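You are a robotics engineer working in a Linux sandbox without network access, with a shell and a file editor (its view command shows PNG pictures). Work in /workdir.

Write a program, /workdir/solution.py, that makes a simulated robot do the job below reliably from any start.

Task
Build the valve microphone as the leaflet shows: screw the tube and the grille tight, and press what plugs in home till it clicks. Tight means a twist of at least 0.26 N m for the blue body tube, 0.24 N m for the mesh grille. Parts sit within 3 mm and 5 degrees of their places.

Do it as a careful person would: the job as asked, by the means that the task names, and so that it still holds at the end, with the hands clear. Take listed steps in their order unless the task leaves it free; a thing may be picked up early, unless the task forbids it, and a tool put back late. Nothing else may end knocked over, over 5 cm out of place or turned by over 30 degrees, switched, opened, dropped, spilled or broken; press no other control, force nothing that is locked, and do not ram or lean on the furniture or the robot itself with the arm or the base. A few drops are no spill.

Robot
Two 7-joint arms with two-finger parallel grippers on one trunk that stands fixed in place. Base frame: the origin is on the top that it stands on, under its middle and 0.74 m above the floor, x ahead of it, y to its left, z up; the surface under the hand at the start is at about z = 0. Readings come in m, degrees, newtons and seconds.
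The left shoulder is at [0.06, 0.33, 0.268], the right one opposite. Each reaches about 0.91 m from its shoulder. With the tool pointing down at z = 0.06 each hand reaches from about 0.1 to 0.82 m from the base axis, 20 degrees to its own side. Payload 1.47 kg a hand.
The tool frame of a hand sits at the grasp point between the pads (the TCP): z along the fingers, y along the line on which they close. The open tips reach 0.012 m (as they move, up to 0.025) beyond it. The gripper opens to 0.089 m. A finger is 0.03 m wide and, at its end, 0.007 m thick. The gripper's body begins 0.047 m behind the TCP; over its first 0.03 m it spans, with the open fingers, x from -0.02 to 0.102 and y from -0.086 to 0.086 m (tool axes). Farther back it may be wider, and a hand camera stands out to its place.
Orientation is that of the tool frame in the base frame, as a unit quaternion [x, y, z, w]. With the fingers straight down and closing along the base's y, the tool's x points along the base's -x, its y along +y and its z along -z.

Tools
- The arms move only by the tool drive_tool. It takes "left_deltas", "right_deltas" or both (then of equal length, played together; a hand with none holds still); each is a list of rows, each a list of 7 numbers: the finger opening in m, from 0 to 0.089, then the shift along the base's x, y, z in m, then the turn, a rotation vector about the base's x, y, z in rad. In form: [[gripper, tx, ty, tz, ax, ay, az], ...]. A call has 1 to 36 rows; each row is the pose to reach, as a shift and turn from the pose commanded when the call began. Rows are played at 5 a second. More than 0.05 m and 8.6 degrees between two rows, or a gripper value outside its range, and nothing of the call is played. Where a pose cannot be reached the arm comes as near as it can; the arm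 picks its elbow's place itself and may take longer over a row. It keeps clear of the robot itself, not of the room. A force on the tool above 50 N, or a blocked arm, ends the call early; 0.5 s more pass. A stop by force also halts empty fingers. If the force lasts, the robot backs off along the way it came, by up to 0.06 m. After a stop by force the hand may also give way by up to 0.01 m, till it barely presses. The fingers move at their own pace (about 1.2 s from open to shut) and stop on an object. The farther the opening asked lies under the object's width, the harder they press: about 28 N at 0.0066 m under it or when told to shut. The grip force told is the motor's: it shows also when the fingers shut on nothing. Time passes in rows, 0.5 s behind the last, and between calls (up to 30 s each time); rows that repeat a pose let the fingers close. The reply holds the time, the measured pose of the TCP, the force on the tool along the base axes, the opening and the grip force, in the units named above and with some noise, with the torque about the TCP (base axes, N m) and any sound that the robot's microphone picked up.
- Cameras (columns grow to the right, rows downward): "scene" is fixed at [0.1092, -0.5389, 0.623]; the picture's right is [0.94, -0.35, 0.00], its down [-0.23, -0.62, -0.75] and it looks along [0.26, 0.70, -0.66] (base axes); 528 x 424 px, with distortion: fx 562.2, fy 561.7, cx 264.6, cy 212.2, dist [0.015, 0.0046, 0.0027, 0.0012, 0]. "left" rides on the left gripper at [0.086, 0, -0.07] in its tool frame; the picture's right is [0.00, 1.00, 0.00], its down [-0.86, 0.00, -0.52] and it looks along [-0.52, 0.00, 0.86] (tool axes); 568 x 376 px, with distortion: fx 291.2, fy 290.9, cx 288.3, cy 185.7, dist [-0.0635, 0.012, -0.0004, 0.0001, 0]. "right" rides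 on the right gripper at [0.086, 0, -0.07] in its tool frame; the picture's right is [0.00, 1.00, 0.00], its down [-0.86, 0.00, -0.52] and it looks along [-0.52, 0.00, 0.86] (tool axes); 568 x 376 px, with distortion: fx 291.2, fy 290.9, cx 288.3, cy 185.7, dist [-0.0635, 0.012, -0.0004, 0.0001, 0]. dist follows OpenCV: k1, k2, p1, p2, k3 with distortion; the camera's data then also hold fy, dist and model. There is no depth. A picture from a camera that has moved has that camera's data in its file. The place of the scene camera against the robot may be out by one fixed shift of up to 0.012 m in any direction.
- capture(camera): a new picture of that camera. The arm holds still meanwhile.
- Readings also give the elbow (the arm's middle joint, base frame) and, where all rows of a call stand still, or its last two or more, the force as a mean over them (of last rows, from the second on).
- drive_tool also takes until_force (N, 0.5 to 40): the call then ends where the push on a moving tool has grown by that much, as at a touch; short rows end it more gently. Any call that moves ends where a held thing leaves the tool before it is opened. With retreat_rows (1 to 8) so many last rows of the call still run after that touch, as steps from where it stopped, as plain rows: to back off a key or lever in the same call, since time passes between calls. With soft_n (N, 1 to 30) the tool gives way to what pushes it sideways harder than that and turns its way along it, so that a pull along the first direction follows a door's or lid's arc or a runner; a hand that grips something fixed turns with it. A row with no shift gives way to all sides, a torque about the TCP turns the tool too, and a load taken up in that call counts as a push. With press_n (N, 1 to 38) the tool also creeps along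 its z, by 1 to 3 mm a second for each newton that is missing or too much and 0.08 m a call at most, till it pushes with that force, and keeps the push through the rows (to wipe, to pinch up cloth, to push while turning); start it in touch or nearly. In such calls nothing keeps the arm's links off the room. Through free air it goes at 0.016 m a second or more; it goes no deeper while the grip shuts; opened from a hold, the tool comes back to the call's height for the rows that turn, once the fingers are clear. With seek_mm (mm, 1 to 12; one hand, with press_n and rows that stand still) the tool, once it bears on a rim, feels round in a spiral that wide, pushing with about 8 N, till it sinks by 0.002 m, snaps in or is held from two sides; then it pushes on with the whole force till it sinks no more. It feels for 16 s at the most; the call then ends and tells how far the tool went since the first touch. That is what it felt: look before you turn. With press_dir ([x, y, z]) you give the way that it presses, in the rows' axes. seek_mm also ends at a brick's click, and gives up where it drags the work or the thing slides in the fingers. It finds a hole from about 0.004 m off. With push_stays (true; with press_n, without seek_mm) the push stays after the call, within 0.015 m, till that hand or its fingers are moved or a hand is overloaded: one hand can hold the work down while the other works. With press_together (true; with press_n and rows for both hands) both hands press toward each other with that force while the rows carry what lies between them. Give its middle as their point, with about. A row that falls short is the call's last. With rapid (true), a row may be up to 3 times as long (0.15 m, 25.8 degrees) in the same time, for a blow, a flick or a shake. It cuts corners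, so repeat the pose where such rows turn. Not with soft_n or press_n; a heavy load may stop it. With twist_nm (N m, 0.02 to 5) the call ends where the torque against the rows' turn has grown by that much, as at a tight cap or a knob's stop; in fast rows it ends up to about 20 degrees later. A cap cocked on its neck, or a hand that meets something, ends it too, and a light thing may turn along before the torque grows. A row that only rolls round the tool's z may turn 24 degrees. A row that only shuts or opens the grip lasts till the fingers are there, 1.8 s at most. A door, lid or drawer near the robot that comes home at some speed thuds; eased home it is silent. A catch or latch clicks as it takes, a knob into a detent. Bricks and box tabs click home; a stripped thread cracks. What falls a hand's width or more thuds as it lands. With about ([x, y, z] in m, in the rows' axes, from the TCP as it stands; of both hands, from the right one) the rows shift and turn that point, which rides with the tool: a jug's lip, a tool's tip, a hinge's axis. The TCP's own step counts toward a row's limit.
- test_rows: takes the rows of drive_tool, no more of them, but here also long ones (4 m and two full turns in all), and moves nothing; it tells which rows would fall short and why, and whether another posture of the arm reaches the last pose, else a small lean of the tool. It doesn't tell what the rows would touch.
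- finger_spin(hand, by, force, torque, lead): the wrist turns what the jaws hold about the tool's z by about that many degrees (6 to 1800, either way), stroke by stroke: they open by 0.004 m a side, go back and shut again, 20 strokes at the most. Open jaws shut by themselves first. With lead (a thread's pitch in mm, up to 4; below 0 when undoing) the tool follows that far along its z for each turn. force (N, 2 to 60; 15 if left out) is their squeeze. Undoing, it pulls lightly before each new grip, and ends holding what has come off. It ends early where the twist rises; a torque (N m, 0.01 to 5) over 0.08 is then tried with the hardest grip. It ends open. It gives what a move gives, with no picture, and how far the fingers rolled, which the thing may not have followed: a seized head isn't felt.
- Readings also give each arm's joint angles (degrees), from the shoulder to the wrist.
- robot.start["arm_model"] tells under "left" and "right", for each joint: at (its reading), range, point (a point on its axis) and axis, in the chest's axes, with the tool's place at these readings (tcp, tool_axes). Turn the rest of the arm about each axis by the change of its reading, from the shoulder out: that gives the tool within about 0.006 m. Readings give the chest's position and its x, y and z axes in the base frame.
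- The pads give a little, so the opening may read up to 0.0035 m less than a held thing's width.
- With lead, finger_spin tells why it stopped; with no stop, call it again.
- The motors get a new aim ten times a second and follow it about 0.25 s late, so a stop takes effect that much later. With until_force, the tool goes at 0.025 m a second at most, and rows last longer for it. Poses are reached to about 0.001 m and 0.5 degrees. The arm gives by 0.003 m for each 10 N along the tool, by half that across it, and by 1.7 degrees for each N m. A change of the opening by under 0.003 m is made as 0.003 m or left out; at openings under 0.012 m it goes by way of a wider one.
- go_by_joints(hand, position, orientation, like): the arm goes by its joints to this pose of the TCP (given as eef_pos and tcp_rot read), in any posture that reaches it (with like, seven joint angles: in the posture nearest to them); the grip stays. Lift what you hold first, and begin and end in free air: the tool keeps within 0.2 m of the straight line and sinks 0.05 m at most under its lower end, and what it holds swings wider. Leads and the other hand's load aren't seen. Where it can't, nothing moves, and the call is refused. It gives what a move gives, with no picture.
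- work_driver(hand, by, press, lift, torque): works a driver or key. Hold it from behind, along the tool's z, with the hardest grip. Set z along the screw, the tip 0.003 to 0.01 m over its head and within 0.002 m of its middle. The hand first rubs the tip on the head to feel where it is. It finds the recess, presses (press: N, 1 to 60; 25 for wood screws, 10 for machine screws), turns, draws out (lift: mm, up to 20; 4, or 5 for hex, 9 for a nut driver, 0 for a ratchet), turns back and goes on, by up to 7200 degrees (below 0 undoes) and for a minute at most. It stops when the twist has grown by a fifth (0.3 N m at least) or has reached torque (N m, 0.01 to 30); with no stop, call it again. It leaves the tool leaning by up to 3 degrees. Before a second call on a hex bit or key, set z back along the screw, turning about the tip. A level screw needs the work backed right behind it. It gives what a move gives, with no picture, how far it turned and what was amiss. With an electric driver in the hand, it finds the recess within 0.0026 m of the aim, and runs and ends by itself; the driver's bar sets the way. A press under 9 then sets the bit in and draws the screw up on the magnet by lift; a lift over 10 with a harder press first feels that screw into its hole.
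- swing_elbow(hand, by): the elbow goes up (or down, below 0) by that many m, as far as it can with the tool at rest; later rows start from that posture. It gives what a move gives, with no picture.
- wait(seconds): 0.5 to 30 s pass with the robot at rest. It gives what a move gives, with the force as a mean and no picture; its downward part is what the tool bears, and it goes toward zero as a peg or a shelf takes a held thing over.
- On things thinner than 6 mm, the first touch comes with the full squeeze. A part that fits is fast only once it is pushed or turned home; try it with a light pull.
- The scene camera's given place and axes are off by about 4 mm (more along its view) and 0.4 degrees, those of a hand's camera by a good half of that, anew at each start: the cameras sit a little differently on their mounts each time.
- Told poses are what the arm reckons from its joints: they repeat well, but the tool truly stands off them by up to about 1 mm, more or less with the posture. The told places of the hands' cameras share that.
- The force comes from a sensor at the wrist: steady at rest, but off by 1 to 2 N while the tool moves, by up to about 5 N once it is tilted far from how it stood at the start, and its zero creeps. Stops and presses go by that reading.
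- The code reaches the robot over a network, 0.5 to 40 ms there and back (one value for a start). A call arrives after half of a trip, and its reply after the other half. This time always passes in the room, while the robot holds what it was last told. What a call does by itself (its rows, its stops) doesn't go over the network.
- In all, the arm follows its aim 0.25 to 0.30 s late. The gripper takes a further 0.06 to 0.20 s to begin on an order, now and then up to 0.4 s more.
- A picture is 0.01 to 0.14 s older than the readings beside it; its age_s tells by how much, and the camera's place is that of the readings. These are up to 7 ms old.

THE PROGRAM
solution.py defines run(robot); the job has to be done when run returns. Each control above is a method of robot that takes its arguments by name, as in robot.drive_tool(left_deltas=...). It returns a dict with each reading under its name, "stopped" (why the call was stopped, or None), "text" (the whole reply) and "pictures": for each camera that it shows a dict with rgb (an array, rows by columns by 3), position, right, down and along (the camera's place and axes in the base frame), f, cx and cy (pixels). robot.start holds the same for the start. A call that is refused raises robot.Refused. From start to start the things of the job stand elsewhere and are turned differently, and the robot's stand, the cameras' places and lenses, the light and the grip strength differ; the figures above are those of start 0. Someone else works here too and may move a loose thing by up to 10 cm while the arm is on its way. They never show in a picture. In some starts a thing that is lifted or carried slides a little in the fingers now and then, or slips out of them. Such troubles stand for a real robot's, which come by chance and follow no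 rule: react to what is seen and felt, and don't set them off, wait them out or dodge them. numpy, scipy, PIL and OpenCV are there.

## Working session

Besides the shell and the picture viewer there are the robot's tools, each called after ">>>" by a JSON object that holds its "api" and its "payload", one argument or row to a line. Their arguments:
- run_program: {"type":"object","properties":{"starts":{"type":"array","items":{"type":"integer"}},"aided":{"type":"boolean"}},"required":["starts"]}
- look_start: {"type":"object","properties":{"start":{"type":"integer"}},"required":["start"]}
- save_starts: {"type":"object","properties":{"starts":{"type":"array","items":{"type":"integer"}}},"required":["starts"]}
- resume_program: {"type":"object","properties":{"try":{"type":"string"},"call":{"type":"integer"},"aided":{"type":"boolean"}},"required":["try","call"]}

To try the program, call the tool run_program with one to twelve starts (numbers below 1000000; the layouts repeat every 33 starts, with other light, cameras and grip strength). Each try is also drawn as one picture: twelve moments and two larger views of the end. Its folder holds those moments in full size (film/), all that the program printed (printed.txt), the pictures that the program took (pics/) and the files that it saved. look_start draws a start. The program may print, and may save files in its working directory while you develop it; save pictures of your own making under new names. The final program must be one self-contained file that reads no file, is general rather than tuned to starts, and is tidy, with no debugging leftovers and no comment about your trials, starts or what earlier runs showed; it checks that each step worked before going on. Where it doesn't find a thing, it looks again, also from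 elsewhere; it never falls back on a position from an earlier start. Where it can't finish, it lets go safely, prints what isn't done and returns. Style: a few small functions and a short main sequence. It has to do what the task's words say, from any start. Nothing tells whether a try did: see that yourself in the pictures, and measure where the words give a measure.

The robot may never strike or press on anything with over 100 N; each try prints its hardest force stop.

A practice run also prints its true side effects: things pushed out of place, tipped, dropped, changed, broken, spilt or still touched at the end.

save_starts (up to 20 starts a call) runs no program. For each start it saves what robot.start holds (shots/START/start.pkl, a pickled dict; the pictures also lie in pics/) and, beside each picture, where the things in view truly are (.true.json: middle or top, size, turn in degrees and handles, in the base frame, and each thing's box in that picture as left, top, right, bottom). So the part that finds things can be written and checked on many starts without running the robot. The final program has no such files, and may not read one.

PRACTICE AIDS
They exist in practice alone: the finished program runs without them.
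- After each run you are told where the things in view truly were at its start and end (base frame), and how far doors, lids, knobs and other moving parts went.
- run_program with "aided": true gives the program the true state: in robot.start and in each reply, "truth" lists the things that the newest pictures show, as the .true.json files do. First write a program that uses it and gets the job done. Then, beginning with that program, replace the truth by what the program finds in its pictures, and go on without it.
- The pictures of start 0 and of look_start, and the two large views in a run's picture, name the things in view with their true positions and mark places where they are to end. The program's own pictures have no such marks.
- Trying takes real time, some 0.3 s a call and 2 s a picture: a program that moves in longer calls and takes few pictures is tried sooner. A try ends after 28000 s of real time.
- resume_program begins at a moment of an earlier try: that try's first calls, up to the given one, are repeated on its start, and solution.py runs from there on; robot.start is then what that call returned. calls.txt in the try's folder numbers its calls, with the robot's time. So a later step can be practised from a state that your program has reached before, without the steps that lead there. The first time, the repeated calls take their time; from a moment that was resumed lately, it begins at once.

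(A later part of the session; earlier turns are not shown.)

>>> {"api": "run_program", "payload": {
  "starts": [101,103,105,107,109,111,113,115,118,122,128,131],
  "aided": true
}}

```text
start 101: the program ran to its end; ended at 1897 s after 1187 calls; force stops 0; side effects: none; picture: runs/041_start101/film.png
truly, at the start (base frame, m): microphone base middle [0.27, 0.225, 0.042], turned 172.0 degrees; rubber ring middle [0.426, 0.534, 0.009], turned 96.0 degrees; brass ring middle [0.272, 0.026, 0.013], turned 146.0 degrees; copper transformer middle [0.368, 0.523, 0.016], turned -155.0 degrees; red capacitor middle [0.424, 0.433, 0.012], turned -26.0 degrees; glass valve middle [0.27, 0.57, 0.008], turned -168.0 degrees; circuit board middle [0.291, 0.425, 0.013], turned 127.0 degrees; blue body tube middle [0.354, 0.027, 0.035], turned -104.0 degrees; gold capsule middle [0.342, -0.149, 0.015], turned 135.0 degrees; mesh grille middle [0.358, -0.227, 0.027], turned 47.0 degrees; metal post middle [0.374, -0.049, 0.072], turned -88.0 degrees; pop screen middle [0.377, -0.132, 0.062], turned -88.0 degrees; microphone leaflet middle [0.597, 0.231, 0.133], turned -89.0 degrees; beige parts board middle [0.31, 0.435, 0.011], turned -90.0 degrees; purple parts board middle [0.314, -0.059, 0.017], turned -88.0 degrees; cassette case middle [0.663, -0.154, 0.026], turned -93.0 degrees
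truly, at the end (base frame, m): microphone base middle [0.268, 0.225, 0.042], turned 170.0 degrees; rubber ring middle [0.267, 0.225, 0.065], turned 93.0 degrees; brass ring middle [0.269, 0.225, 0.152], turned 115.0 degrees; blue body tube middle [0.268, 0.225, 0.117], turned 122.0 degrees; mesh grille middle [0.268, 0.225, 0.189], turned 21.0 degrees; metal post middle [0.277, 0.28, 0.077], turned -10.0 degrees; pop screen middle [0.277, 0.28, 0.177], turned 170.0 degrees; yellow sock middle [0.353, 0.84, 0.021], its own corners (two of the hem, then the upper outer ends) [[0.286, 0.816, 0.005], [0.371, 0.805, 0.026], [0.366, 0.854, 0.006], [0.381, 0.899, 0.009]], the middle of its top edge [0.325, 0.872, 0.03], 32% lying open; grey basket middle [0.225, 0.922, 0.035], turned -90.0 degrees; teal t-shirt middle [0.614, 0.682, 0.048], its own corners (two of the hem, then the upper outer ends) [[0.52, 0.674, 0.008], [0.625, 0.701, 0.006], [0.534, 0.553, 0.016], [0.545, 0.742, 0.005]], the middle of its top edge [0.725, 0.65, 0.009], 12% lying open; cream basket middle [0.622, 0.8, 0.04], turned -90.0 degrees; beige parts board middle [0.31, 0.435, 0.011], turned -90.0 degrees
tube: the right hand met something on its way
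finished 1187 calls 164 s cpu

start 103: the program ran to its end; ended at 1872 s after 1154 calls; force stops 0; side effects: none; picture: runs/041_start103/film.png
truly, at the start (base frame, m): microphone base middle [0.265, 0.183, 0.042], turned -80.0 degrees; rubber ring middle [0.377, 0.498, 0.01], turned 22.0 degrees; brass ring middle [0.242, 0.024, 0.013], turned -149.0 degrees; copper transformer middle [0.171, 0.357, 0.016], turned -9.0 degrees; red capacitor middle [0.21, 0.47, 0.014], turned 59.0 degrees; glass valve middle [0.207, 0.576, 0.008], turned -167.0 degrees; circuit board middle [0.359, 0.364, 0.013], turned -167.0 degrees; blue body tube middle [0.332, 0.022, 0.035], turned 66.0 degrees; mesh grille middle [0.234, -0.23, 0.027], turned -26.0 degrees; metal post middle [0.32, -0.047, 0.072], turned -90.0 degrees; pop screen middle [0.32, -0.13, 0.062], turned -90.0 degrees; beige parts board middle [0.26, 0.435, 0.011], turned -90.0 degrees; microphone leaflet middle [0.556, 0.163, 0.133], turned -91.0 degrees; purple parts board middle [0.26, -0.055, 0.017], turned -90.0 degrees; teal t-shirt middle [0.564, 0.682, 0.048], its own corners (two of the hem, then the upper outer ends) [[0.47, 0.674, 0.008], [0.575, 0.701, 0.006], [0.484, 0.553, 0.016], [0.495, 0.742, 0.005]], the middle of its top edge [0.675, 0.65, 0.009], 12% lying open; cassette case middle [0.613, -0.154, 0.026], turned -93.0 degrees
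truly, at the end (base frame, m): microphone base middle [0.265, 0.183, 0.042], turned -82.0 degrees; rubber ring middle [0.266, 0.182, 0.065], turned -10.0 degrees; brass ring middle [0.265, 0.183, 0.152], turned -141.0 degrees; blue body tube middle [0.265, 0.183, 0.117], turned -142.0 degrees; mesh grille middle [0.265, 0.183, 0.189], turned 33.0 degrees; metal post middle [0.209, 0.175, 0.077], turned -83.0 degrees; pop screen middle [0.209, 0.175, 0.177], turned -82.0 degrees; teal t-shirt middle [0.564, 0.682, 0.048], its own corners (two of the hem, then the upper outer ends) [[0.47, 0.674, 0.008], [0.575, 0.701, 0.006], [0.484, 0.553, 0.016], [0.495, 0.742, 0.005]], the middle of its top edge [0.675, 0.65, 0.009], 12% lying open; cream basket middle [0.572, 0.8, 0.04], turned -90.0 degrees; beige parts board middle [0.261, 0.435, 0.011], turned -90.0 degrees
transformer: the fingers did not close on the transformer as they should
finished 1154 calls 207 s cpu

start 105: the program ran to its end; ended at 1829 s after 1152 calls; force stops 0; side effects: none; picture: runs/041_start105/film.png
truly, at the start (base frame, m): microphone base middle [0.295, -0.05, 0.042], turned -90.0 degrees; rubber ring middle [0.403, 0.232, 0.013], turned -143.0 degrees; brass ring middle [0.25, -0.23, 0.013], turned -90.0 degrees; copper transformer middle [0.346, 0.069, 0.007], turned 162.0 degrees; red capacitor middle [0.271, 0.278, 0.014], turned -177.0 degrees; glass valve middle [0.25, 0.245, 0.037], turned -90.0 degrees; circuit board middle [0.257, 0.085, 0.013], turned -122.0 degrees; blue body tube middle [0.329, -0.15, 0.029], turned 138.0 degrees; gold capsule middle [0.313, -0.332, 0.015], turned 78.0 degrees; mesh grille middle [0.348, -0.468, 0.033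], turned -121.0 degrees; metal post middle [0.37, -0.297, 0.072], turned -90.0 degrees; pop screen middle [0.37, -0.38, 0.062], turned -91.0 degrees; microphone leaflet middle [0.594, -0.048, 0.133], turned -95.0 degrees; purple parts board middle [0.31, -0.305, 0.017], turned -90.0 degrees; beige parts board middle [0.31, 0.185, 0.011], turned -90.0 degrees; cassette case middle [0.663, -0.404, 0.026], turned -93.0 degrees
truly, at the end (base frame, m): microphone base middle [0.294, -0.05, 0.042], turned -91.0 degrees; rubber ring middle [0.294, -0.05, 0.065], turned 118.0 degrees; brass ring middle [0.295, -0.051, 0.152], turned -52.0 degrees; blue body tube middle [0.294, -0.05, 0.117], turned 139.0 degrees; mesh grille middle [0.294, -0.05, 0.189], turned -167.0 degrees; metal post middle [0.238, -0.05, 0.077], turned 90.0 degrees; pop screen middle [0.238, -0.05, 0.177], turned -89.0 degrees; yellow sock middle [0.354, 0.742, 0.026], its own corners (two of the hem, then the upper outer ends) [[0.314, 0.697, 0.005], [0.361, 0.782, 0.015], [0.342, 0.805, 0.006], [0.399, 0.784, 0.01]], the middle of its top edge [0.378, 0.708, 0.023], 28% lying open; yellow sock middle [0.353, 0.59, 0.021], its own corners (two of the hem, then the upper outer ends) [[0.286, 0.566, 0.005], [0.371, 0.555, 0.026], [0.366, 0.604, 0.006], [0.381, 0.649, 0.009]], the middle of its top edge [0.325, 0.622, 0.03], 32% lying open; grey basket middle [0.225, 0.672, 0.035], turned -90.0 degrees; red t-shirt middle [0.626, 0.684, 0.05], its own corners (two of the hem, then the upper outer ends) [[0.725, 0.64, 0.006], [0.692, 0.659, 0.005], [0.723, 0.723, 0.034], [0.722, 0.709, 0.008]], the middle of its top edge [0.567, 0.705, 0.083], 12% lying open
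finished 1151 calls 160 s cpu

start 107: the program ran to its end; ended at 1740 s after 1097 calls; force stops 0; side effects: none; picture: runs/041_start107/film.png
truly, at the start (base frame, m): microphone base middle [0.33, 0.06, 0.042], turned 90.0 degrees; rubber ring middle [0.349, 0.297, 0.013], turned 113.0 degrees; brass ring middle [0.309, -0.129, 0.013], turned -152.0 degrees; copper transformer middle [0.361, 0.192, 0.016], turned 47.0 degrees; red capacitor middle [0.264, 0.429, 0.006], turned 130.0 degrees; glass valve middle [0.258, 0.355, 0.037], turned -92.0 degrees; circuit board middle [0.277, 0.252, 0.016], turned 11.0 degrees; blue body tube middle [0.404, -0.116, 0.035], turned -114.0 degrees; gold capsule middle [0.347, -0.242, 0.015], turned -58.0 degrees; mesh grille middle [0.33, -0.327, 0.035], turned -158.0 degrees; metal post middle [0.39, -0.192, 0.072], turned -84.0 degrees; pop screen middle [0.398, -0.275, 0.062], turned -84.0 degrees; beige parts board middle [0.316, 0.293, 0.011], turned -92.0 degrees; microphone leaflet middle [0.606, 0.062, 0.133], turned -93.0 degrees; purple parts board middle [0.331, -0.206, 0.017], turned -84.0 degrees; teal t-shirt middle [0.614, 0.532, 0.048], its own corners (two of the hem, then the upper outer ends) [[0.52, 0.524, 0.008], [0.625, 0.551, 0.006], [0.533, 0.403, 0.016], [0.545, 0.592, 0.005]], the middle of its top edge [0.725, 0.5, 0.009], 12% lying open
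truly, at the end (base frame, m): microphone base middle [0.328, 0.061, 0.042], turned 89.0 degrees; rubber ring middle [0.328, 0.06, 0.065], turned 150.0 degrees; brass ring middle [0.327, 0.061, 0.152], turned 144.0 degrees; blue body tube middle [0.328, 0.061, 0.117], turned 30.0 degrees; mesh grille middle [0.328, 0.061, 0.189], turned 77.0 degrees; metal post middle [0.384, 0.06, 0.077], turned -90.0 degrees; pop screen middle [0.384, 0.06, 0.177], turned 91.0 degrees; yellow sock middle [0.353, 0.69, 0.021], its own corners (two of the hem, then the upper outer ends) [[0.286, 0.666, 0.005], [0.371, 0.655, 0.026], [0.366, 0.704, 0.006], [0.381, 0.749, 0.009]], the middle of its top edge [0.325, 0.722, 0.03], 32% lying open; yellow sock middle [0.354, 0.842, 0.026], its own corners (two of the hem, then the upper outer ends) [[0.314, 0.797, 0.005], [0.361, 0.882, 0.015], [0.342, 0.905, 0.006], [0.399, 0.884, 0.01]], the middle of its top edge [0.378, 0.808, 0.023], 28% lying open; grey basket middle [0.225, 0.772, 0.035], turned -90.0 degrees; red t-shirt middle [0.626, 0.784, 0.05], its own corners (two of the hem, then the upper outer ends) [[0.725, 0.74, 0.006], [0.692, 0.759, 0.005], [0.723, 0.823, 0.034], [0.722, 0.809, 0.008]], the middle of its top edge [0.567, 0.805, 0.083], 12% lying open; cream basket middle [0.622, 0.65, 0.04], turned -90.0 degrees; teal t-shirt middle [0.614, 0.532, 0.048], its own corners (two of the hem, then the upper outer ends) [[0.52, 0.524, 0.008], [0.625, 0.551, 0.006], [0.533, 0.403, 0.016], [0.545, 0.592, 0.005]], the middle of its top edge [0.725, 0.5, 0.009], 12% lying open
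finished 1097 calls 173 s cpu

start 109: the program ran to its end; ended at 1754 s after 1124 calls; force stops 0; side effects: none; picture: runs/041_start109/film.png
truly, at the start (base frame, m): microphone base middle [0.279, 0.203, 0.042], turned -89.0 degrees; rubber ring middle [0.391, 0.514, 0.013], turned 17.0 degrees; brass ring middle [0.34, 0.073, 0.012], turned 17.0 degrees; copper transformer middle [0.422, 0.374, 0.016], turned 160.0 degrees; red capacitor middle [0.317, 0.331, 0.014], turned -123.0 degrees; glass valve middle [0.248, 0.599, 0.008], turned 103.0 degrees; circuit board middle [0.332, 0.376, 0.013], turned -150.0 degrees; blue body tube middle [0.42, 0.175, 0.026], turned -7.0 degrees; gold capsule middle [0.319, -0.189, 0.012], turned -152.0 degrees; mesh grille middle [0.307, -0.061, 0.036], turned -74.0 degrees; metal post middle [0.37, -0.047, 0.072], turned -90.0 degrees; pop screen middle [0.37, -0.13, 0.062], turned -90.0 degrees; microphone leaflet middle [0.596, 0.209, 0.133], turned -93.0 degrees; purple parts board middle [0.31, -0.055, 0.017], turned -90.0 degrees; beige parts board middle [0.327, 0.435, 0.011], turned -87.0 degrees; cassette case middle [0.663, -0.154, 0.026], turned -93.0 degrees
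truly, at the end (base frame, m): microphone base middle [0.279, 0.203, 0.042], turned -93.0 degrees; rubber ring middle [0.279, 0.203, 0.065], turned -33.0 degrees; brass ring middle [0.279, 0.203, 0.152], turned -53.0 degrees; blue body tube middle [0.279, 0.203, 0.117], turned -36.0 degrees; mesh grille middle [0.279, 0.203, 0.189], turned -138.0 degrees; metal post middle [0.223, 0.207, 0.077], turned -91.0 degrees; pop screen middle [0.223, 0.207, 0.177], turned 88.0 degrees; yellow sock middle [0.353, 0.84, 0.021], its own corners (two of the hem, then the upper outer ends) [[0.286, 0.816, 0.005], [0.371, 0.805, 0.026], [0.366, 0.854, 0.006], [0.381, 0.899, 0.009]], the middle of its top edge [0.325, 0.872, 0.03], 32% lying open; grey basket middle [0.225, 0.922, 0.035], turned -90.0 degrees; teal t-shirt middle [0.614, 0.682, 0.048], its own corners (two of the hem, then the upper outer ends) [[0.52, 0.674, 0.008], [0.625, 0.701, 0.006], [0.534, 0.553, 0.016], [0.545, 0.742, 0.005]], the middle of its top edge [0.725, 0.65, 0.009], 12% lying open; stage towel middle [0.11, 0.905, 0.027], its own corners [[0.086, 0.969, 0.007], [0.243, 0.928, 0.015], [0.226, 0.796, 0.007], [0.01, 0.814, 0.06]], 35% lying open; cream basket middle [0.622, 0.8, 0.04], turned -90.0 degrees; beige parts board middle [0.327, 0.435, 0.011], turned -87.0 degrees
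finished 1124 calls 150 s cpu

start 111: the program ran to its end; ended at 2119 s after 1337 calls; force stops 0; side effects: none; picture: runs/041_start111/film.png
truly, at the start (base frame, m): microphone base middle [0.273, 0.142, 0.042], turned -1.0 degrees; rubber ring middle [0.376, 0.396, 0.013], turned -25.0 degrees; brass ring middle [0.25, -0.03, 0.013], turned -90.0 degrees; copper transformer middle [0.41, 0.463, 0.016], turned 173.0 degrees; red capacitor middle [0.435, 0.499, 0.005], turned 69.0 degrees; glass valve middle [0.253, 0.486, 0.017], turned -6.0 degrees; circuit board middle [0.424, 0.244, 0.004], turned -75.0 degrees; blue body tube middle [0.418, 0.159, 0.026], turned 108.0 degrees; gold capsule middle [0.324, -0.247, 0.011], turned 174.0 degrees; mesh grille middle [0.283, -0.114, 0.036], turned -64.0 degrees; metal post middle [0.37, -0.097, 0.072], turned -90.0 degrees; pop screen middle [0.37, -0.18, 0.062], turned -90.0 degrees; microphone leaflet middle [0.623, 0.105, 0.133], turned -89.0 degrees; purple parts board middle [0.31, -0.105, 0.017], turned -90.0 degrees; beige parts board middle [0.31, 0.385, 0.011], turned -90.0 degrees; teal t-shirt middle [0.614, 0.632, 0.048], its own corners (two of the hem, then the upper outer ends) [[0.52, 0.624, 0.008], [0.625, 0.651, 0.006], [0.534, 0.503, 0.016], [0.545, 0.692, 0.005]], the middle of its top edge [0.725, 0.6, 0.009], 12% lying open
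truly, at the end (base frame, m): microphone base middle [0.273, 0.144, 0.042], turned 0.0 degrees; rubber ring middle [0.273, 0.143, 0.065], turned 111.0 degrees; brass ring middle [0.274, 0.143, 0.152], turned -175.0 degrees; blue body tube middle [0.273, 0.144, 0.117], turned 102.0 degrees; mesh grille middle [0.273, 0.144, 0.189], turned -112.0 degrees; metal post middle [0.273, 0.088, 0.077], turned 180.0 degrees; pop screen middle [0.273, 0.088, 0.177], turned 179.0 degrees; yellow sock middle [0.353, 0.79, 0.021], its own corners (two of the hem, then the upper outer ends) [[0.286, 0.766, 0.005], [0.371, 0.755, 0.026], [0.366, 0.804, 0.006], [0.381, 0.849, 0.009]], the middle of its top edge [0.325, 0.822, 0.03], 32% lying open; grey basket middle [0.225, 0.872, 0.035], turned -90.0 degrees; teal t-shirt middle [0.614, 0.632, 0.048], its own corners (two of the hem, then the upper outer ends) [[0.52, 0.624, 0.008], [0.625, 0.651, 0.006], [0.534, 0.503, 0.016], [0.545, 0.692, 0.005]], the middle of its top edge [0.725, 0.6, 0.009], 12% lying open; cream basket middle [0.622, 0.75, 0.04], turned -90.0 degrees; red t-shirt middle [0.626, 0.884, 0.05], its own corners (two of the hem, then the upper outer ends) [[0.725, 0.84, 0.006], [0.693, 0.859, 0.005], [0.723, 0.923, 0.034], [0.722, 0.909, 0.008]], the middle of its top edge [0.567, 0.905, 0.083], 12% lying open
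valve: no hand reaches the valve
valve: the valve is not where it was
valve: the valve is not where it was
capsule: the capsule is not where it was
finished 1337 calls 249 s cpu

start 113: the program ran to its end; ended at 1935 s after 1240 calls; force stops 0; side effects: none; picture: runs/041_start113/film.png
truly, at the start (base frame, m): microphone base middle [0.25, -0.037, 0.042], turned -24.0 degrees; rubber ring middle [0.414, 0.07, 0.009], turned -178.0 degrees; brass ring middle [0.25, -0.23, 0.013], turned -90.0 degrees; copper transformer middle [0.256, 0.152, 0.016], turned 143.0 degrees; red capacitor middle [0.295, 0.261, 0.015], turned -176.0 degrees; glass valve middle [0.257, 0.272, 0.017], turned 16.0 degrees; circuit board middle [0.396, 0.131, 0.013], turned -24.0 degrees; blue body tube middle [0.395, -0.241, 0.035], turned -90.0 degrees; gold capsule middle [0.301, -0.328, 0.015], turned -87.0 degrees; mesh grille middle [0.298, -0.497, 0.033], turned -112.0 degrees; metal post middle [0.37, -0.297, 0.072], turned -90.0 degrees; pop screen middle [0.37, -0.38, 0.062], turned -90.0 degrees; purple parts board middle [0.31, -0.305, 0.017], turned -90.0 degrees; beige parts board middle [0.31, 0.185, 0.011], turned -90.0 degrees; microphone leaflet middle [0.616, -0.111, 0.133], turned -90.0 degrees; cassette case middle [0.663, -0.404, 0.026], turned -93.0 degrees
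truly, at the end (base frame, m): microphone base middle [0.249, -0.035, 0.042], turned -28.0 degrees; rubber ring middle [0.248, -0.034, 0.065], turned -125.0 degrees; brass ring middle [0.249, -0.035, 0.152], turned 107.0 degrees; blue body tube middle [0.249, -0.035, 0.117], turned 18.0 degrees; mesh grille middle [0.249, -0.035, 0.189], turned -104.0 degrees; metal post middle [0.222, -0.084, 0.077], turned 151.0 degrees; pop screen middle [0.222, -0.084, 0.177], turned 151.0 degrees
finished 1238 calls 158 s cpu

start 115: the program ran to its end; ended at 1707 s after 1067 calls; force stops 0; side effects: none; picture: runs/041_start115/film.png
truly, at the start (base frame, m): microphone base middle [0.365, -0.037, 0.042], turned -17.0 degrees; rubber ring middle [0.417, 0.246, 0.013], turned 129.0 degrees; brass ring middle [0.282, -0.192, 0.013], turned -163.0 degrees; copper transformer middle [0.301, 0.171, 0.016], turned -29.0 degrees; red capacitor middle [0.3, 0.205, 0.014], turned -34.0 degrees; glass valve middle [0.263, 0.274, 0.017], turned -128.0 degrees; circuit board middle [0.428, 0.137, 0.01], turned 66.0 degrees; blue body tube middle [0.379, -0.189, 0.035], turned -136.0 degrees; gold capsule middle [0.268, -0.474, 0.006], turned 102.0 degrees; mesh grille middle [0.317, -0.386, 0.036], turned -98.0 degrees; metal post middle [0.37, -0.297, 0.072], turned -90.0 degrees; pop screen middle [0.37, -0.38, 0.062], turned -90.0 degrees; microphone leaflet middle [0.613, -0.05, 0.133], turned -91.0 degrees; purple parts board middle [0.31, -0.305, 0.017], turned -90.0 degrees; beige parts board middle [0.317, 0.19, 0.011], turned -88.0 degrees; cassette case middle [0.663, -0.404, 0.026], turned -93.0 degrees
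truly, at the end (base frame, m): microphone base middle [0.359, -0.036, 0.042], turned -20.0 degrees; rubber ring middle [0.359, -0.036, 0.065], turned -114.0 degrees; brass ring middle [0.359, -0.036, 0.152], turned -157.0 degrees; blue body tube middle [0.359, -0.036, 0.117], turned 37.0 degrees; mesh grille middle [0.359, -0.036, 0.189], turned 53.0 degrees; metal post middle [0.341, -0.089, 0.077], turned 160.0 degrees; pop screen middle [0.341, -0.089, 0.177], turned -19.0 degrees; yellow sock middle [0.353, 0.59, 0.021], its own corners (two of the hem, then the upper outer ends) [[0.286, 0.566, 0.005], [0.371, 0.555, 0.026], [0.366, 0.604, 0.006], [0.381, 0.649, 0.009]], the middle of its top edge [0.325, 0.622, 0.03], 32% lying open; grey basket middle [0.225, 0.672, 0.035], turned -90.0 degrees; red t-shirt middle [0.626, 0.684, 0.05], its own corners (two of the hem, then the upper outer ends) [[0.725, 0.64, 0.006], [0.692, 0.659, 0.005], [0.723, 0.723, 0.034], [0.722, 0.709, 0.008]], the middle of its top edge [0.567, 0.705, 0.083], 12% lying open
finished 1067 calls 130 s cpu

start 118: the program ran to its end; ended at 1888 s after 1201 calls; force stops 0; side effects: none; picture: runs/041_start118/film.png
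truly, at the start (base frame, m): microphone base middle [0.245, 0.218, 0.042], turned -95.0 degrees; rubber ring middle [0.384, 0.459, 0.013], turned 24.0 degrees; brass ring middle [0.233, 0.08, 0.01], turned -154.0 degrees; copper transformer middle [0.29, 0.541, 0.012], turned 99.0 degrees; red capacitor middle [0.198, 0.371, 0.006], turned -91.0 degrees; glass valve middle [0.245, 0.592, 0.008], turned 156.0 degrees; circuit board middle [0.369, 0.515, 0.013], turned 81.0 degrees; blue body tube middle [0.333, 0.065, 0.035], turned 64.0 degrees; gold capsule middle [0.32, -0.164, 0.015], turned -161.0 degrees; mesh grille middle [0.284, -0.078, 0.036], turned -91.0 degrees; metal post middle [0.37, -0.047, 0.072], turned -90.0 degrees; pop screen middle [0.37, -0.13, 0.062], turned -90.0 degrees; beige parts board middle [0.327, 0.43, 0.011], turned -86.0 degrees; microphone leaflet middle [0.594, 0.212, 0.133], turned -79.0 degrees; purple parts board middle [0.31, -0.055, 0.017], turned -90.0 degrees; teal t-shirt middle [0.614, 0.682, 0.048], its own corners (two of the hem, then the upper outer ends) [[0.52, 0.674, 0.008], [0.625, 0.701, 0.006], [0.534, 0.553, 0.016], [0.545, 0.742, 0.005]], the middle of its top edge [0.725, 0.65, 0.009], 12% lying open
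truly, at the end (base frame, m): microphone base middle [0.275, 0.217, 0.042], turned -91.0 degrees; rubber ring middle [0.275, 0.217, 0.065], turned 50.0 degrees; brass ring middle [0.276, 0.216, 0.152], turned -10.0 degrees; blue body tube middle [0.275, 0.217, 0.117], turned -7.0 degrees; mesh grille middle [0.275, 0.217, 0.189], turned 158.0 degrees; metal post middle [0.219, 0.218, 0.077], turned 88.0 degrees; pop screen middle [0.219, 0.218, 0.177], turned 88.0 degrees; yellow sock middle [0.353, 0.84, 0.021], its own corners (two of the hem, then the upper outer ends) [[0.286, 0.816, 0.005], [0.371, 0.805, 0.026], [0.366, 0.854, 0.006], [0.381, 0.899, 0.009]], the middle of its top edge [0.325, 0.872, 0.03], 32% lying open; grey basket middle [0.225, 0.922, 0.035], turned -90.0 degrees; teal t-shirt middle [0.614, 0.682, 0.048], its own corners (two of the hem, then the upper outer ends) [[0.52, 0.674, 0.008], [0.625, 0.701, 0.006], [0.534, 0.553, 0.016], [0.545, 0.742, 0.005]], the middle of its top edge [0.725, 0.65, 0.009], 12% lying open; yellow sock middle [0.354, 0.992, 0.026], its own corners (two of the hem, then the upper outer ends) [[0.314, 0.947, 0.005], [0.361, 1.032, 0.015], [0.342, 1.055, 0.006], [0.399, 1.034, 0.01]], the middle of its top edge [0.378, 0.958, 0.023], 28% lying open; stage towel middle [0.11, 0.905, 0.027], its own corners [[0.086, 0.969, 0.007], [0.243, 0.928, 0.015], [0.226, 0.796, 0.007], [0.01, 0.814, 0.06]], 35% lying open; cream basket middle [0.622, 0.8, 0.04], turned -90.0 degrees; beige parts board middle [0.327, 0.43, 0.011], turned -86.0 degrees
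finished 1200 calls 202 s cpu

start 122: the program ran to its end; ended at 2016 s after 1276 calls; force stops 0; side effects: none; picture: runs/041_start122/film.png
truly, at the start (base frame, m): microphone base middle [0.204, -0.111, 0.042], turned -171.0 degrees; rubber ring middle [0.293, 0.149, 0.013], turned -117.0 degrees; brass ring middle [0.247, -0.289, 0.013], turned -15.0 degrees; copper transformer middle [0.357, -0.01, 0.007], turned -37.0 degrees; red capacitor middle [0.413, 0.168, 0.006], turned -120.0 degrees; glass valve middle [0.2, 0.195, 0.037], turned -90.0 degrees; circuit board middle [0.237, 0.068, 0.013], turned -4.0 degrees; blue body tube middle [0.348, -0.241, 0.035], turned 76.0 degrees; gold capsule middle [0.223, -0.381, 0.015], turned 56.0 degrees; metal post middle [0.32, -0.347, 0.072], turned -90.0 degrees; pop screen middle [0.32, -0.43, 0.062], turned -90.0 degrees; microphone leaflet middle [0.541, -0.106, 0.133], turned -79.0 degrees; cassette case middle [0.613, -0.454, 0.026], turned -93.0 degrees; cassette case middle [0.615, -0.45, 0.009], turned -84.0 degrees; cassette case middle [0.61, -0.61, 0.009], turned -102.0 degrees; purple parts board middle [0.26, -0.355, 0.017], turned -90.0 degrees
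truly, at the end (base frame, m): microphone base middle [0.284, -0.091, 0.042], turned 178.0 degrees; rubber ring middle [0.283, -0.091, 0.065], turned -48.0 degrees; brass ring middle [0.285, -0.091, 0.152], turned -23.0 degrees; blue body tube middle [0.284, -0.091, 0.117], turned -97.0 degrees; mesh grille middle [0.284, -0.091, 0.189], turned 180.0 degrees; metal post middle [0.286, -0.035, 0.077], turned -2.0 degrees; pop screen middle [0.286, -0.035, 0.177], turned -2.0 degrees; cassette case middle [0.61, -0.61, 0.009], turned -102.0 degrees
transformer: the transformer or the base doesn't show where it should
tube: the left hand met something on its way
tube: the left hand met something on its way
finished 1274 calls 229 s cpu

start 128: the program ran to its end; ended at 2691 s after 1755 calls; force stops 0; side effects: none; picture: runs/041_start128/film.png
truly, at the start (base frame, m): microphone base middle [0.201, -0.073, 0.042], turned 3.0 degrees; rubber ring middle [0.251, 0.164, 0.013], turned -87.0 degrees; brass ring middle [0.272, -0.221, 0.01], turned 17.0 degrees; red capacitor middle [0.334, 0.021, 0.012], turned -64.0 degrees; glass valve middle [0.2, 0.195, 0.037], turned -90.0 degrees; circuit board middle [0.379, 0.278, 0.004], turned -135.0 degrees; blue body tube middle [0.369, -0.076, 0.026], turned -159.0 degrees; gold capsule middle [0.28, -0.463, 0.015], turned 160.0 degrees; mesh grille middle [0.218, -0.399, 0.036], turned -82.0 degrees; metal post middle [0.32, -0.347, 0.072], turned -90.0 degrees; pop screen middle [0.32, -0.43, 0.062], turned -90.0 degrees; microphone leaflet middle [0.573, -0.03, 0.133], turned -89.0 degrees; purple parts board middle [0.26, -0.355, 0.017], turned -90.0 degrees; beige parts board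 middle [0.26, 0.135, 0.011], turned -90.0 degrees; cassette case middle [0.613, -0.454, 0.026], turned -93.0 degrees; cassette case middle [0.615, -0.45, 0.009], turned -84.0 degrees
truly, at the end (base frame, m): microphone base middle [0.197, -0.075, 0.042], turned -9.0 degrees; rubber ring middle [0.197, -0.074, 0.065], turned 151.0 degrees; brass ring middle [0.293, -0.052, 0.011], turned 176.0 degrees; blue body tube middle [0.197, -0.075, 0.117], turned 16.0 degrees; mesh grille middle [0.197, -0.075, 0.189], turned -92.0 degrees; metal post middle [0.189, -0.13, 0.077], turned 170.0 degrees; pop screen middle [0.189, -0.13, 0.177], turned 172.0 degrees; grey basket middle [0.175, 0.622, 0.035], turned -90.0 degrees; stage towel middle [0.06, 0.605, 0.027], its own corners [[0.036, 0.669, 0.007], [0.193, 0.628, 0.015], [0.176, 0.496, 0.007], [-0.04, 0.515, 0.06]], 35% lying open; cassette case middle [0.61, -0.61, 0.009], turned -102.0 degrees
grille: the right hand met something on its way
post: the post did not go in
pop screen: the pop screen did not click home
pop screen: the pop screen did not go in
finished 1753 calls 193 s cpu

start 131: the program ran to its end; ended at 2424 s after 1576 calls; force stops 0; side effects: none; picture: runs/041_start131/film.png
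truly, at the start (base frame, m): microphone base middle [0.208, 0.212, 0.042], turned -173.0 degrees; rubber ring middle [0.367, 0.524, 0.01], turned -24.0 degrees; brass ring middle [0.2, 0.02, 0.013], turned -90.0 degrees; copper transformer middle [0.269, 0.429, 0.016], turned 127.0 degrees; red capacitor middle [0.272, 0.549, 0.005], turned 85.0 degrees; glass valve middle [0.152, 0.582, 0.008], turned -76.0 degrees; circuit board middle [0.351, 0.395, 0.013], turned -34.0 degrees; blue body tube middle [0.335, 0.057, 0.035], turned 162.0 degrees; gold capsule middle [0.227, -0.076, 0.015], turned -170.0 degrees; mesh grille middle [0.2, -0.135, 0.042], turned -90.0 degrees; metal post middle [0.32, -0.047, 0.072], turned -90.0 degrees; pop screen middle [0.32, -0.13, 0.062], turned -90.0 degrees; microphone leaflet middle [0.527, 0.208, 0.133], turned -95.0 degrees; beige parts board middle [0.26, 0.435, 0.011], turned -90.0 degrees; teal t-shirt middle [0.564, 0.682, 0.048], its own corners (two of the hem, then the upper outer ends) [[0.47, 0.674, 0.008], [0.575, 0.701, 0.006], [0.484, 0.553, 0.016], [0.495, 0.742, 0.005]], the middle of its top edge [0.675, 0.65, 0.009], 12% lying open; cassette case middle [0.613, -0.154, 0.026], turned -93.0 degrees
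truly, at the end (base frame, m): microphone base middle [0.208, 0.173, 0.042], turned -171.0 degrees; rubber ring middle [0.207, 0.173, 0.065], turned -121.0 degrees; brass ring middle [0.207, 0.174, 0.152], turned 4.0 degrees; blue body tube middle [0.208, 0.173, 0.117], turned -111.0 degrees; mesh grille middle [0.208, 0.173, 0.189], turned 145.0 degrees; metal post middle [0.199, 0.229, 0.077], turned 10.0 degrees; pop screen middle [0.199, 0.229, 0.177], turned -170.0 degrees; teal t-shirt middle [0.564, 0.682, 0.048], its own corners (two of the hem, then the upper outer ends) [[0.47, 0.674, 0.008], [0.575, 0.701, 0.006], [0.484, 0.553, 0.016], [0.495, 0.742, 0.005]], the middle of its top edge [0.675, 0.65, 0.009], 12% lying open; cream basket middle [0.572, 0.8, 0.04], turned -90.0 degrees; grey basket middle [0.175, 0.922, 0.035], turned -90.0 degrees; beige parts board middle [0.26, 0.435, 0.011], turned -90.0 degrees
pop screen: the pop screen did not go in
pop screen: the pop screen did not go in
finished 1574 calls 229 s cpu
```

```bash
cd /workdir; d=runs/041_start128; grep -n "brass\|MOVED\|TROUBLE\|CHECKPOINT" $d/log.txt | cut -c1-220 | sed -n 1,200p | awk 'NR>18' | head -90
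```

```text
769:== CHECKPOINT 574 held cpu=89
805:== CHECKPOINT 602 presented cpu=94
834:== CHECKPOINT 625 tube cpu=94
856:== CHECKPOINT 642 brass ring cpu=95
858:choices brass ring ('left', np.float64(2.38), 1.5, (56.4, -14), 56) ('right', np.float64(2.06), 1.5, (56.4, -14), 56)
869:looked for brass ring 0.83 c=[ 271.7 -220.1    9.1] tilt=13.7 TRUE [ 272. -221.   10.] tilt=14 yaw=17.0
870:choices brass ring ('left', np.float64(2.37), 1.5, (56.4, -14), 56) ('right', np.float64(2.04), 1.5, (56.4, -14), 56)
877:seen brass ring 0.79 0.73 2 c=[ 272.2 -220.    11.4] tilt=16.3 c=[ 270.5 -221.5    9.9] tilt=14.6 TRUE [ 272. -221.   10.] tilt=14 yaw=17.0
878:choices brass ring ('right', np.float64(2.13), 1.5, (56.4, -14), 56)
879:MOVED brass ring [ 272. -221.   10.] -> [ 303. -172.    4.] by #656
883:moved brass ring 0.03 c=[ 272.4 -218.6    9.4] tilt=13.6 TRUE [ 303. -172.    4.] tilt=0 yaw=5.0
885:choices brass ring ('left', np.float64(2.37), 1.5, (56.4, -14), 56) ('right', np.float64(2.03), 1.5, (56.4, -14), 56)
892:looked for brass ring 0.89 c=[ 303.4 -173.1    3.7] tilt=1.7 TRUE [ 303. -172.    4.] tilt=0 yaw=5.0
893:choices brass ring ('left', np.float64(2.4), 1.5, (56.4, -14), 56) ('right', np.float64(1.86), 0.0, (56.4, 0), 56)
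901:seen brass ring 0.86 0.70 2 c=[ 302.7 -171.9    4.8] tilt=2.6 c=[ 302.3 -170.9    3.4] tilt=0.5 TRUE [ 303. -172.    4.] tilt=0 yaw=5.0
902:choices brass ring ('right', np.float64(2.15), 1.5, (56.4, 14), 56)
908:seen brass ring 0.75 0.75 3 c=[ 302.6 -171.4    4.1] tilt=0.9 c=[ 302.6 -171.2    3.6] tilt=0.5 TRUE [ 303. -172.    4.] tilt=0 yaw=5.0
915:in hand brass ring 0.70 c=[ 302.3 -171.6   33.3] tilt=0.4 c=[ 302.2 -171.3   33.8] tilt=0.9 0.59 TRUE [ 302. -172.   33.] tilt=0 yaw=5.0
916:seat brass ring [0.04 0.04 0.04]
917:== CHECKPOINT 679 held cpu=100
936:in hand brass ring 0.60 c=[199.4 -74.9 188.7] tilt=0.4 c=[199.1 -75.  189. ] tilt=0.6 0.66 TRUE [198. -75. 189.] tilt=0 yaw=-58.0
937:relate brass ring [0.62 0.62 0.58 0.57] [ 0.11 -0.   -0.12] [-0.03  0.11 -0.01] [1.21 1.35 0.82] [0.03 0.03 0.04] [ 1.46 -0.52  0.25] c=[199.3 -74.9 188.8] tilt=0.4 TRUE [198. -75. 189.] tilt=0 yaw=-58.0
944:in hand brass ring 0.52 c=[199.8 -74.3 173.2] tilt=0.5 c=[200.  -74.1 173.2] tilt=0.3 0.62 TRUE [199. -74. 173.] tilt=0 yaw=-60.0
945:relate brass ring [0.55 0.57 0.47 0.6 ] [-0.14 -0.02  0.15] [-0.02 -0.21 -0.  ] [-0.59  0.15 -0.05] [-0.04  0.06  0.11] [ 0.38 -0.3  -0.78] c=[199.9 -74.3 173. ] tilt=0.7 TRUE [199. -74. 173.] tilt=0 yaw=-60.0
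950:== CHECKPOINT 704 presented cpu=105
954:entered brass ring 0.36 c=[200.1 -73.5 152.2] tilt=0.3 TRUE [199. -74. 153.] tilt=0 yaw=-60.0
955:sought brass ring 0 59 0.36 c=[200.1 -73.5 152.2] tilt=0.3 TRUE [199. -74. 153.] tilt=0 yaw=-60.0
961:laid brass ring 5.13 0.75 c=[200.1 -74.6 152.6] tilt=0.3 TRUE [199. -75. 152.] tilt=0 yaw=-60.0
969:DONE brass ring c=[200.  -73.8 151.8] tilt=0.2 TRUE [199. -75. 152.] tilt=0 yaw=-60.0
978:== CHECKPOINT 726 capsule cpu=105
1060:== CHECKPOINT 782 held cpu=118
1096:== CHECKPOINT 810 presented cpu=122
1128:== CHECKPOINT 836 grille cpu=122
1170:== CHECKPOINT 865 held cpu=140
1199:TROUBLE the right hand met something on its way
1200:MOVED brass ring [200. -75. 152.] -> [200. -75. 183.] by #889
1210:MOVED brass ring [200. -75. 183.] -> [200. -75. 214.] by #897
1213:MOVED brass ring [200. -75. 214.] -> [201. -75. 244.] by #898
1215:MOVED brass ring [201. -75. 244.] -> [ 287. -139.  262.] by #899
1217:MOVED brass ring [ 287. -139.  262.] -> [ 343. -239.  288.] by #900
1219:MOVED brass ring [ 343. -239.  288.] -> [ 354. -364.  295.] by #901
1221:MOVED brass ring [ 354. -364.  295.] -> [ 318. -486.  260.] by #902
1223:MOVED brass ring [ 318. -486.  260.] -> [ 317. -485.  245.] by #903
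1228:MOVED brass ring [ 317. -485.  245.] -> [ 328. -387.  267.] by #906
1230:MOVED brass ring [ 328. -387.  267.] -> [ 318. -296.  245.] by #907
1235:MOVED brass ring [ 318. -295.  245.] -> [ 332. -202.  243.] by #910
1237:MOVED brass ring [ 332. -202.  243.] -> [ 318. -105.  245.] by #911
1242:MOVED brass ring [ 318. -105.  245.] -> [ 474. -387.  267.] by #914
1244:MOVED brass ring [ 474. -387.  267.] -> [ 344. -737.  309.] by #915
1270:MOVED brass ring [ 344. -737.  309.] -> [ 484. -355.  236.] by #929
1272:MOVED brass ring [ 484. -355.  236.] -> [290. -41. 195.] by #930
1274:MOVED brass ring [290. -41. 195.] -> [290. -41.  39.] by #931
1294:MOVED brass ring [290. -41.  39.] -> [289. -46.  11.] by #947
1307:== CHECKPOINT 955 held cpu=151
1340:== CHECKPOINT 980 presented cpu=155
1395:== CHECKPOINT 1029 grille cpu=155
1422:MOVED brass ring [289. -45.  11.] -> [291. -52.  11.] by #1053
1423:MOVED glass valve [200. -86. 105.] -> [195. -87. 105.] by #1053
1430:== CHECKPOINT 1056 post cpu=156
1470:== CHECKPOINT 1082 held cpu=158
1504:== CHECKPOINT 1108 presented cpu=162
1599:TROUBLE the post did not go in
1667:== CHECKPOINT 1251 held cpu=167
1704:== CHECKPOINT 1279 presented cpu=172
1759:== CHECKPOINT 1328 pop screen cpu=172
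1791:== CHECKPOINT 1348 held cpu=173
1827:== CHECKPOINT 1376 presented cpu=176
1915:TROUBLE the pop screen did not click home
1981:== CHECKPOINT 1512 held cpu=182
2022:== CHECKPOINT 1544 presented cpu=184
2117:TROUBLE the pop screen did not go in
2172:== CHECKPOINT 1678 held cpu=188
2222:== CHECKPOINT 1717 presented cpu=192
```

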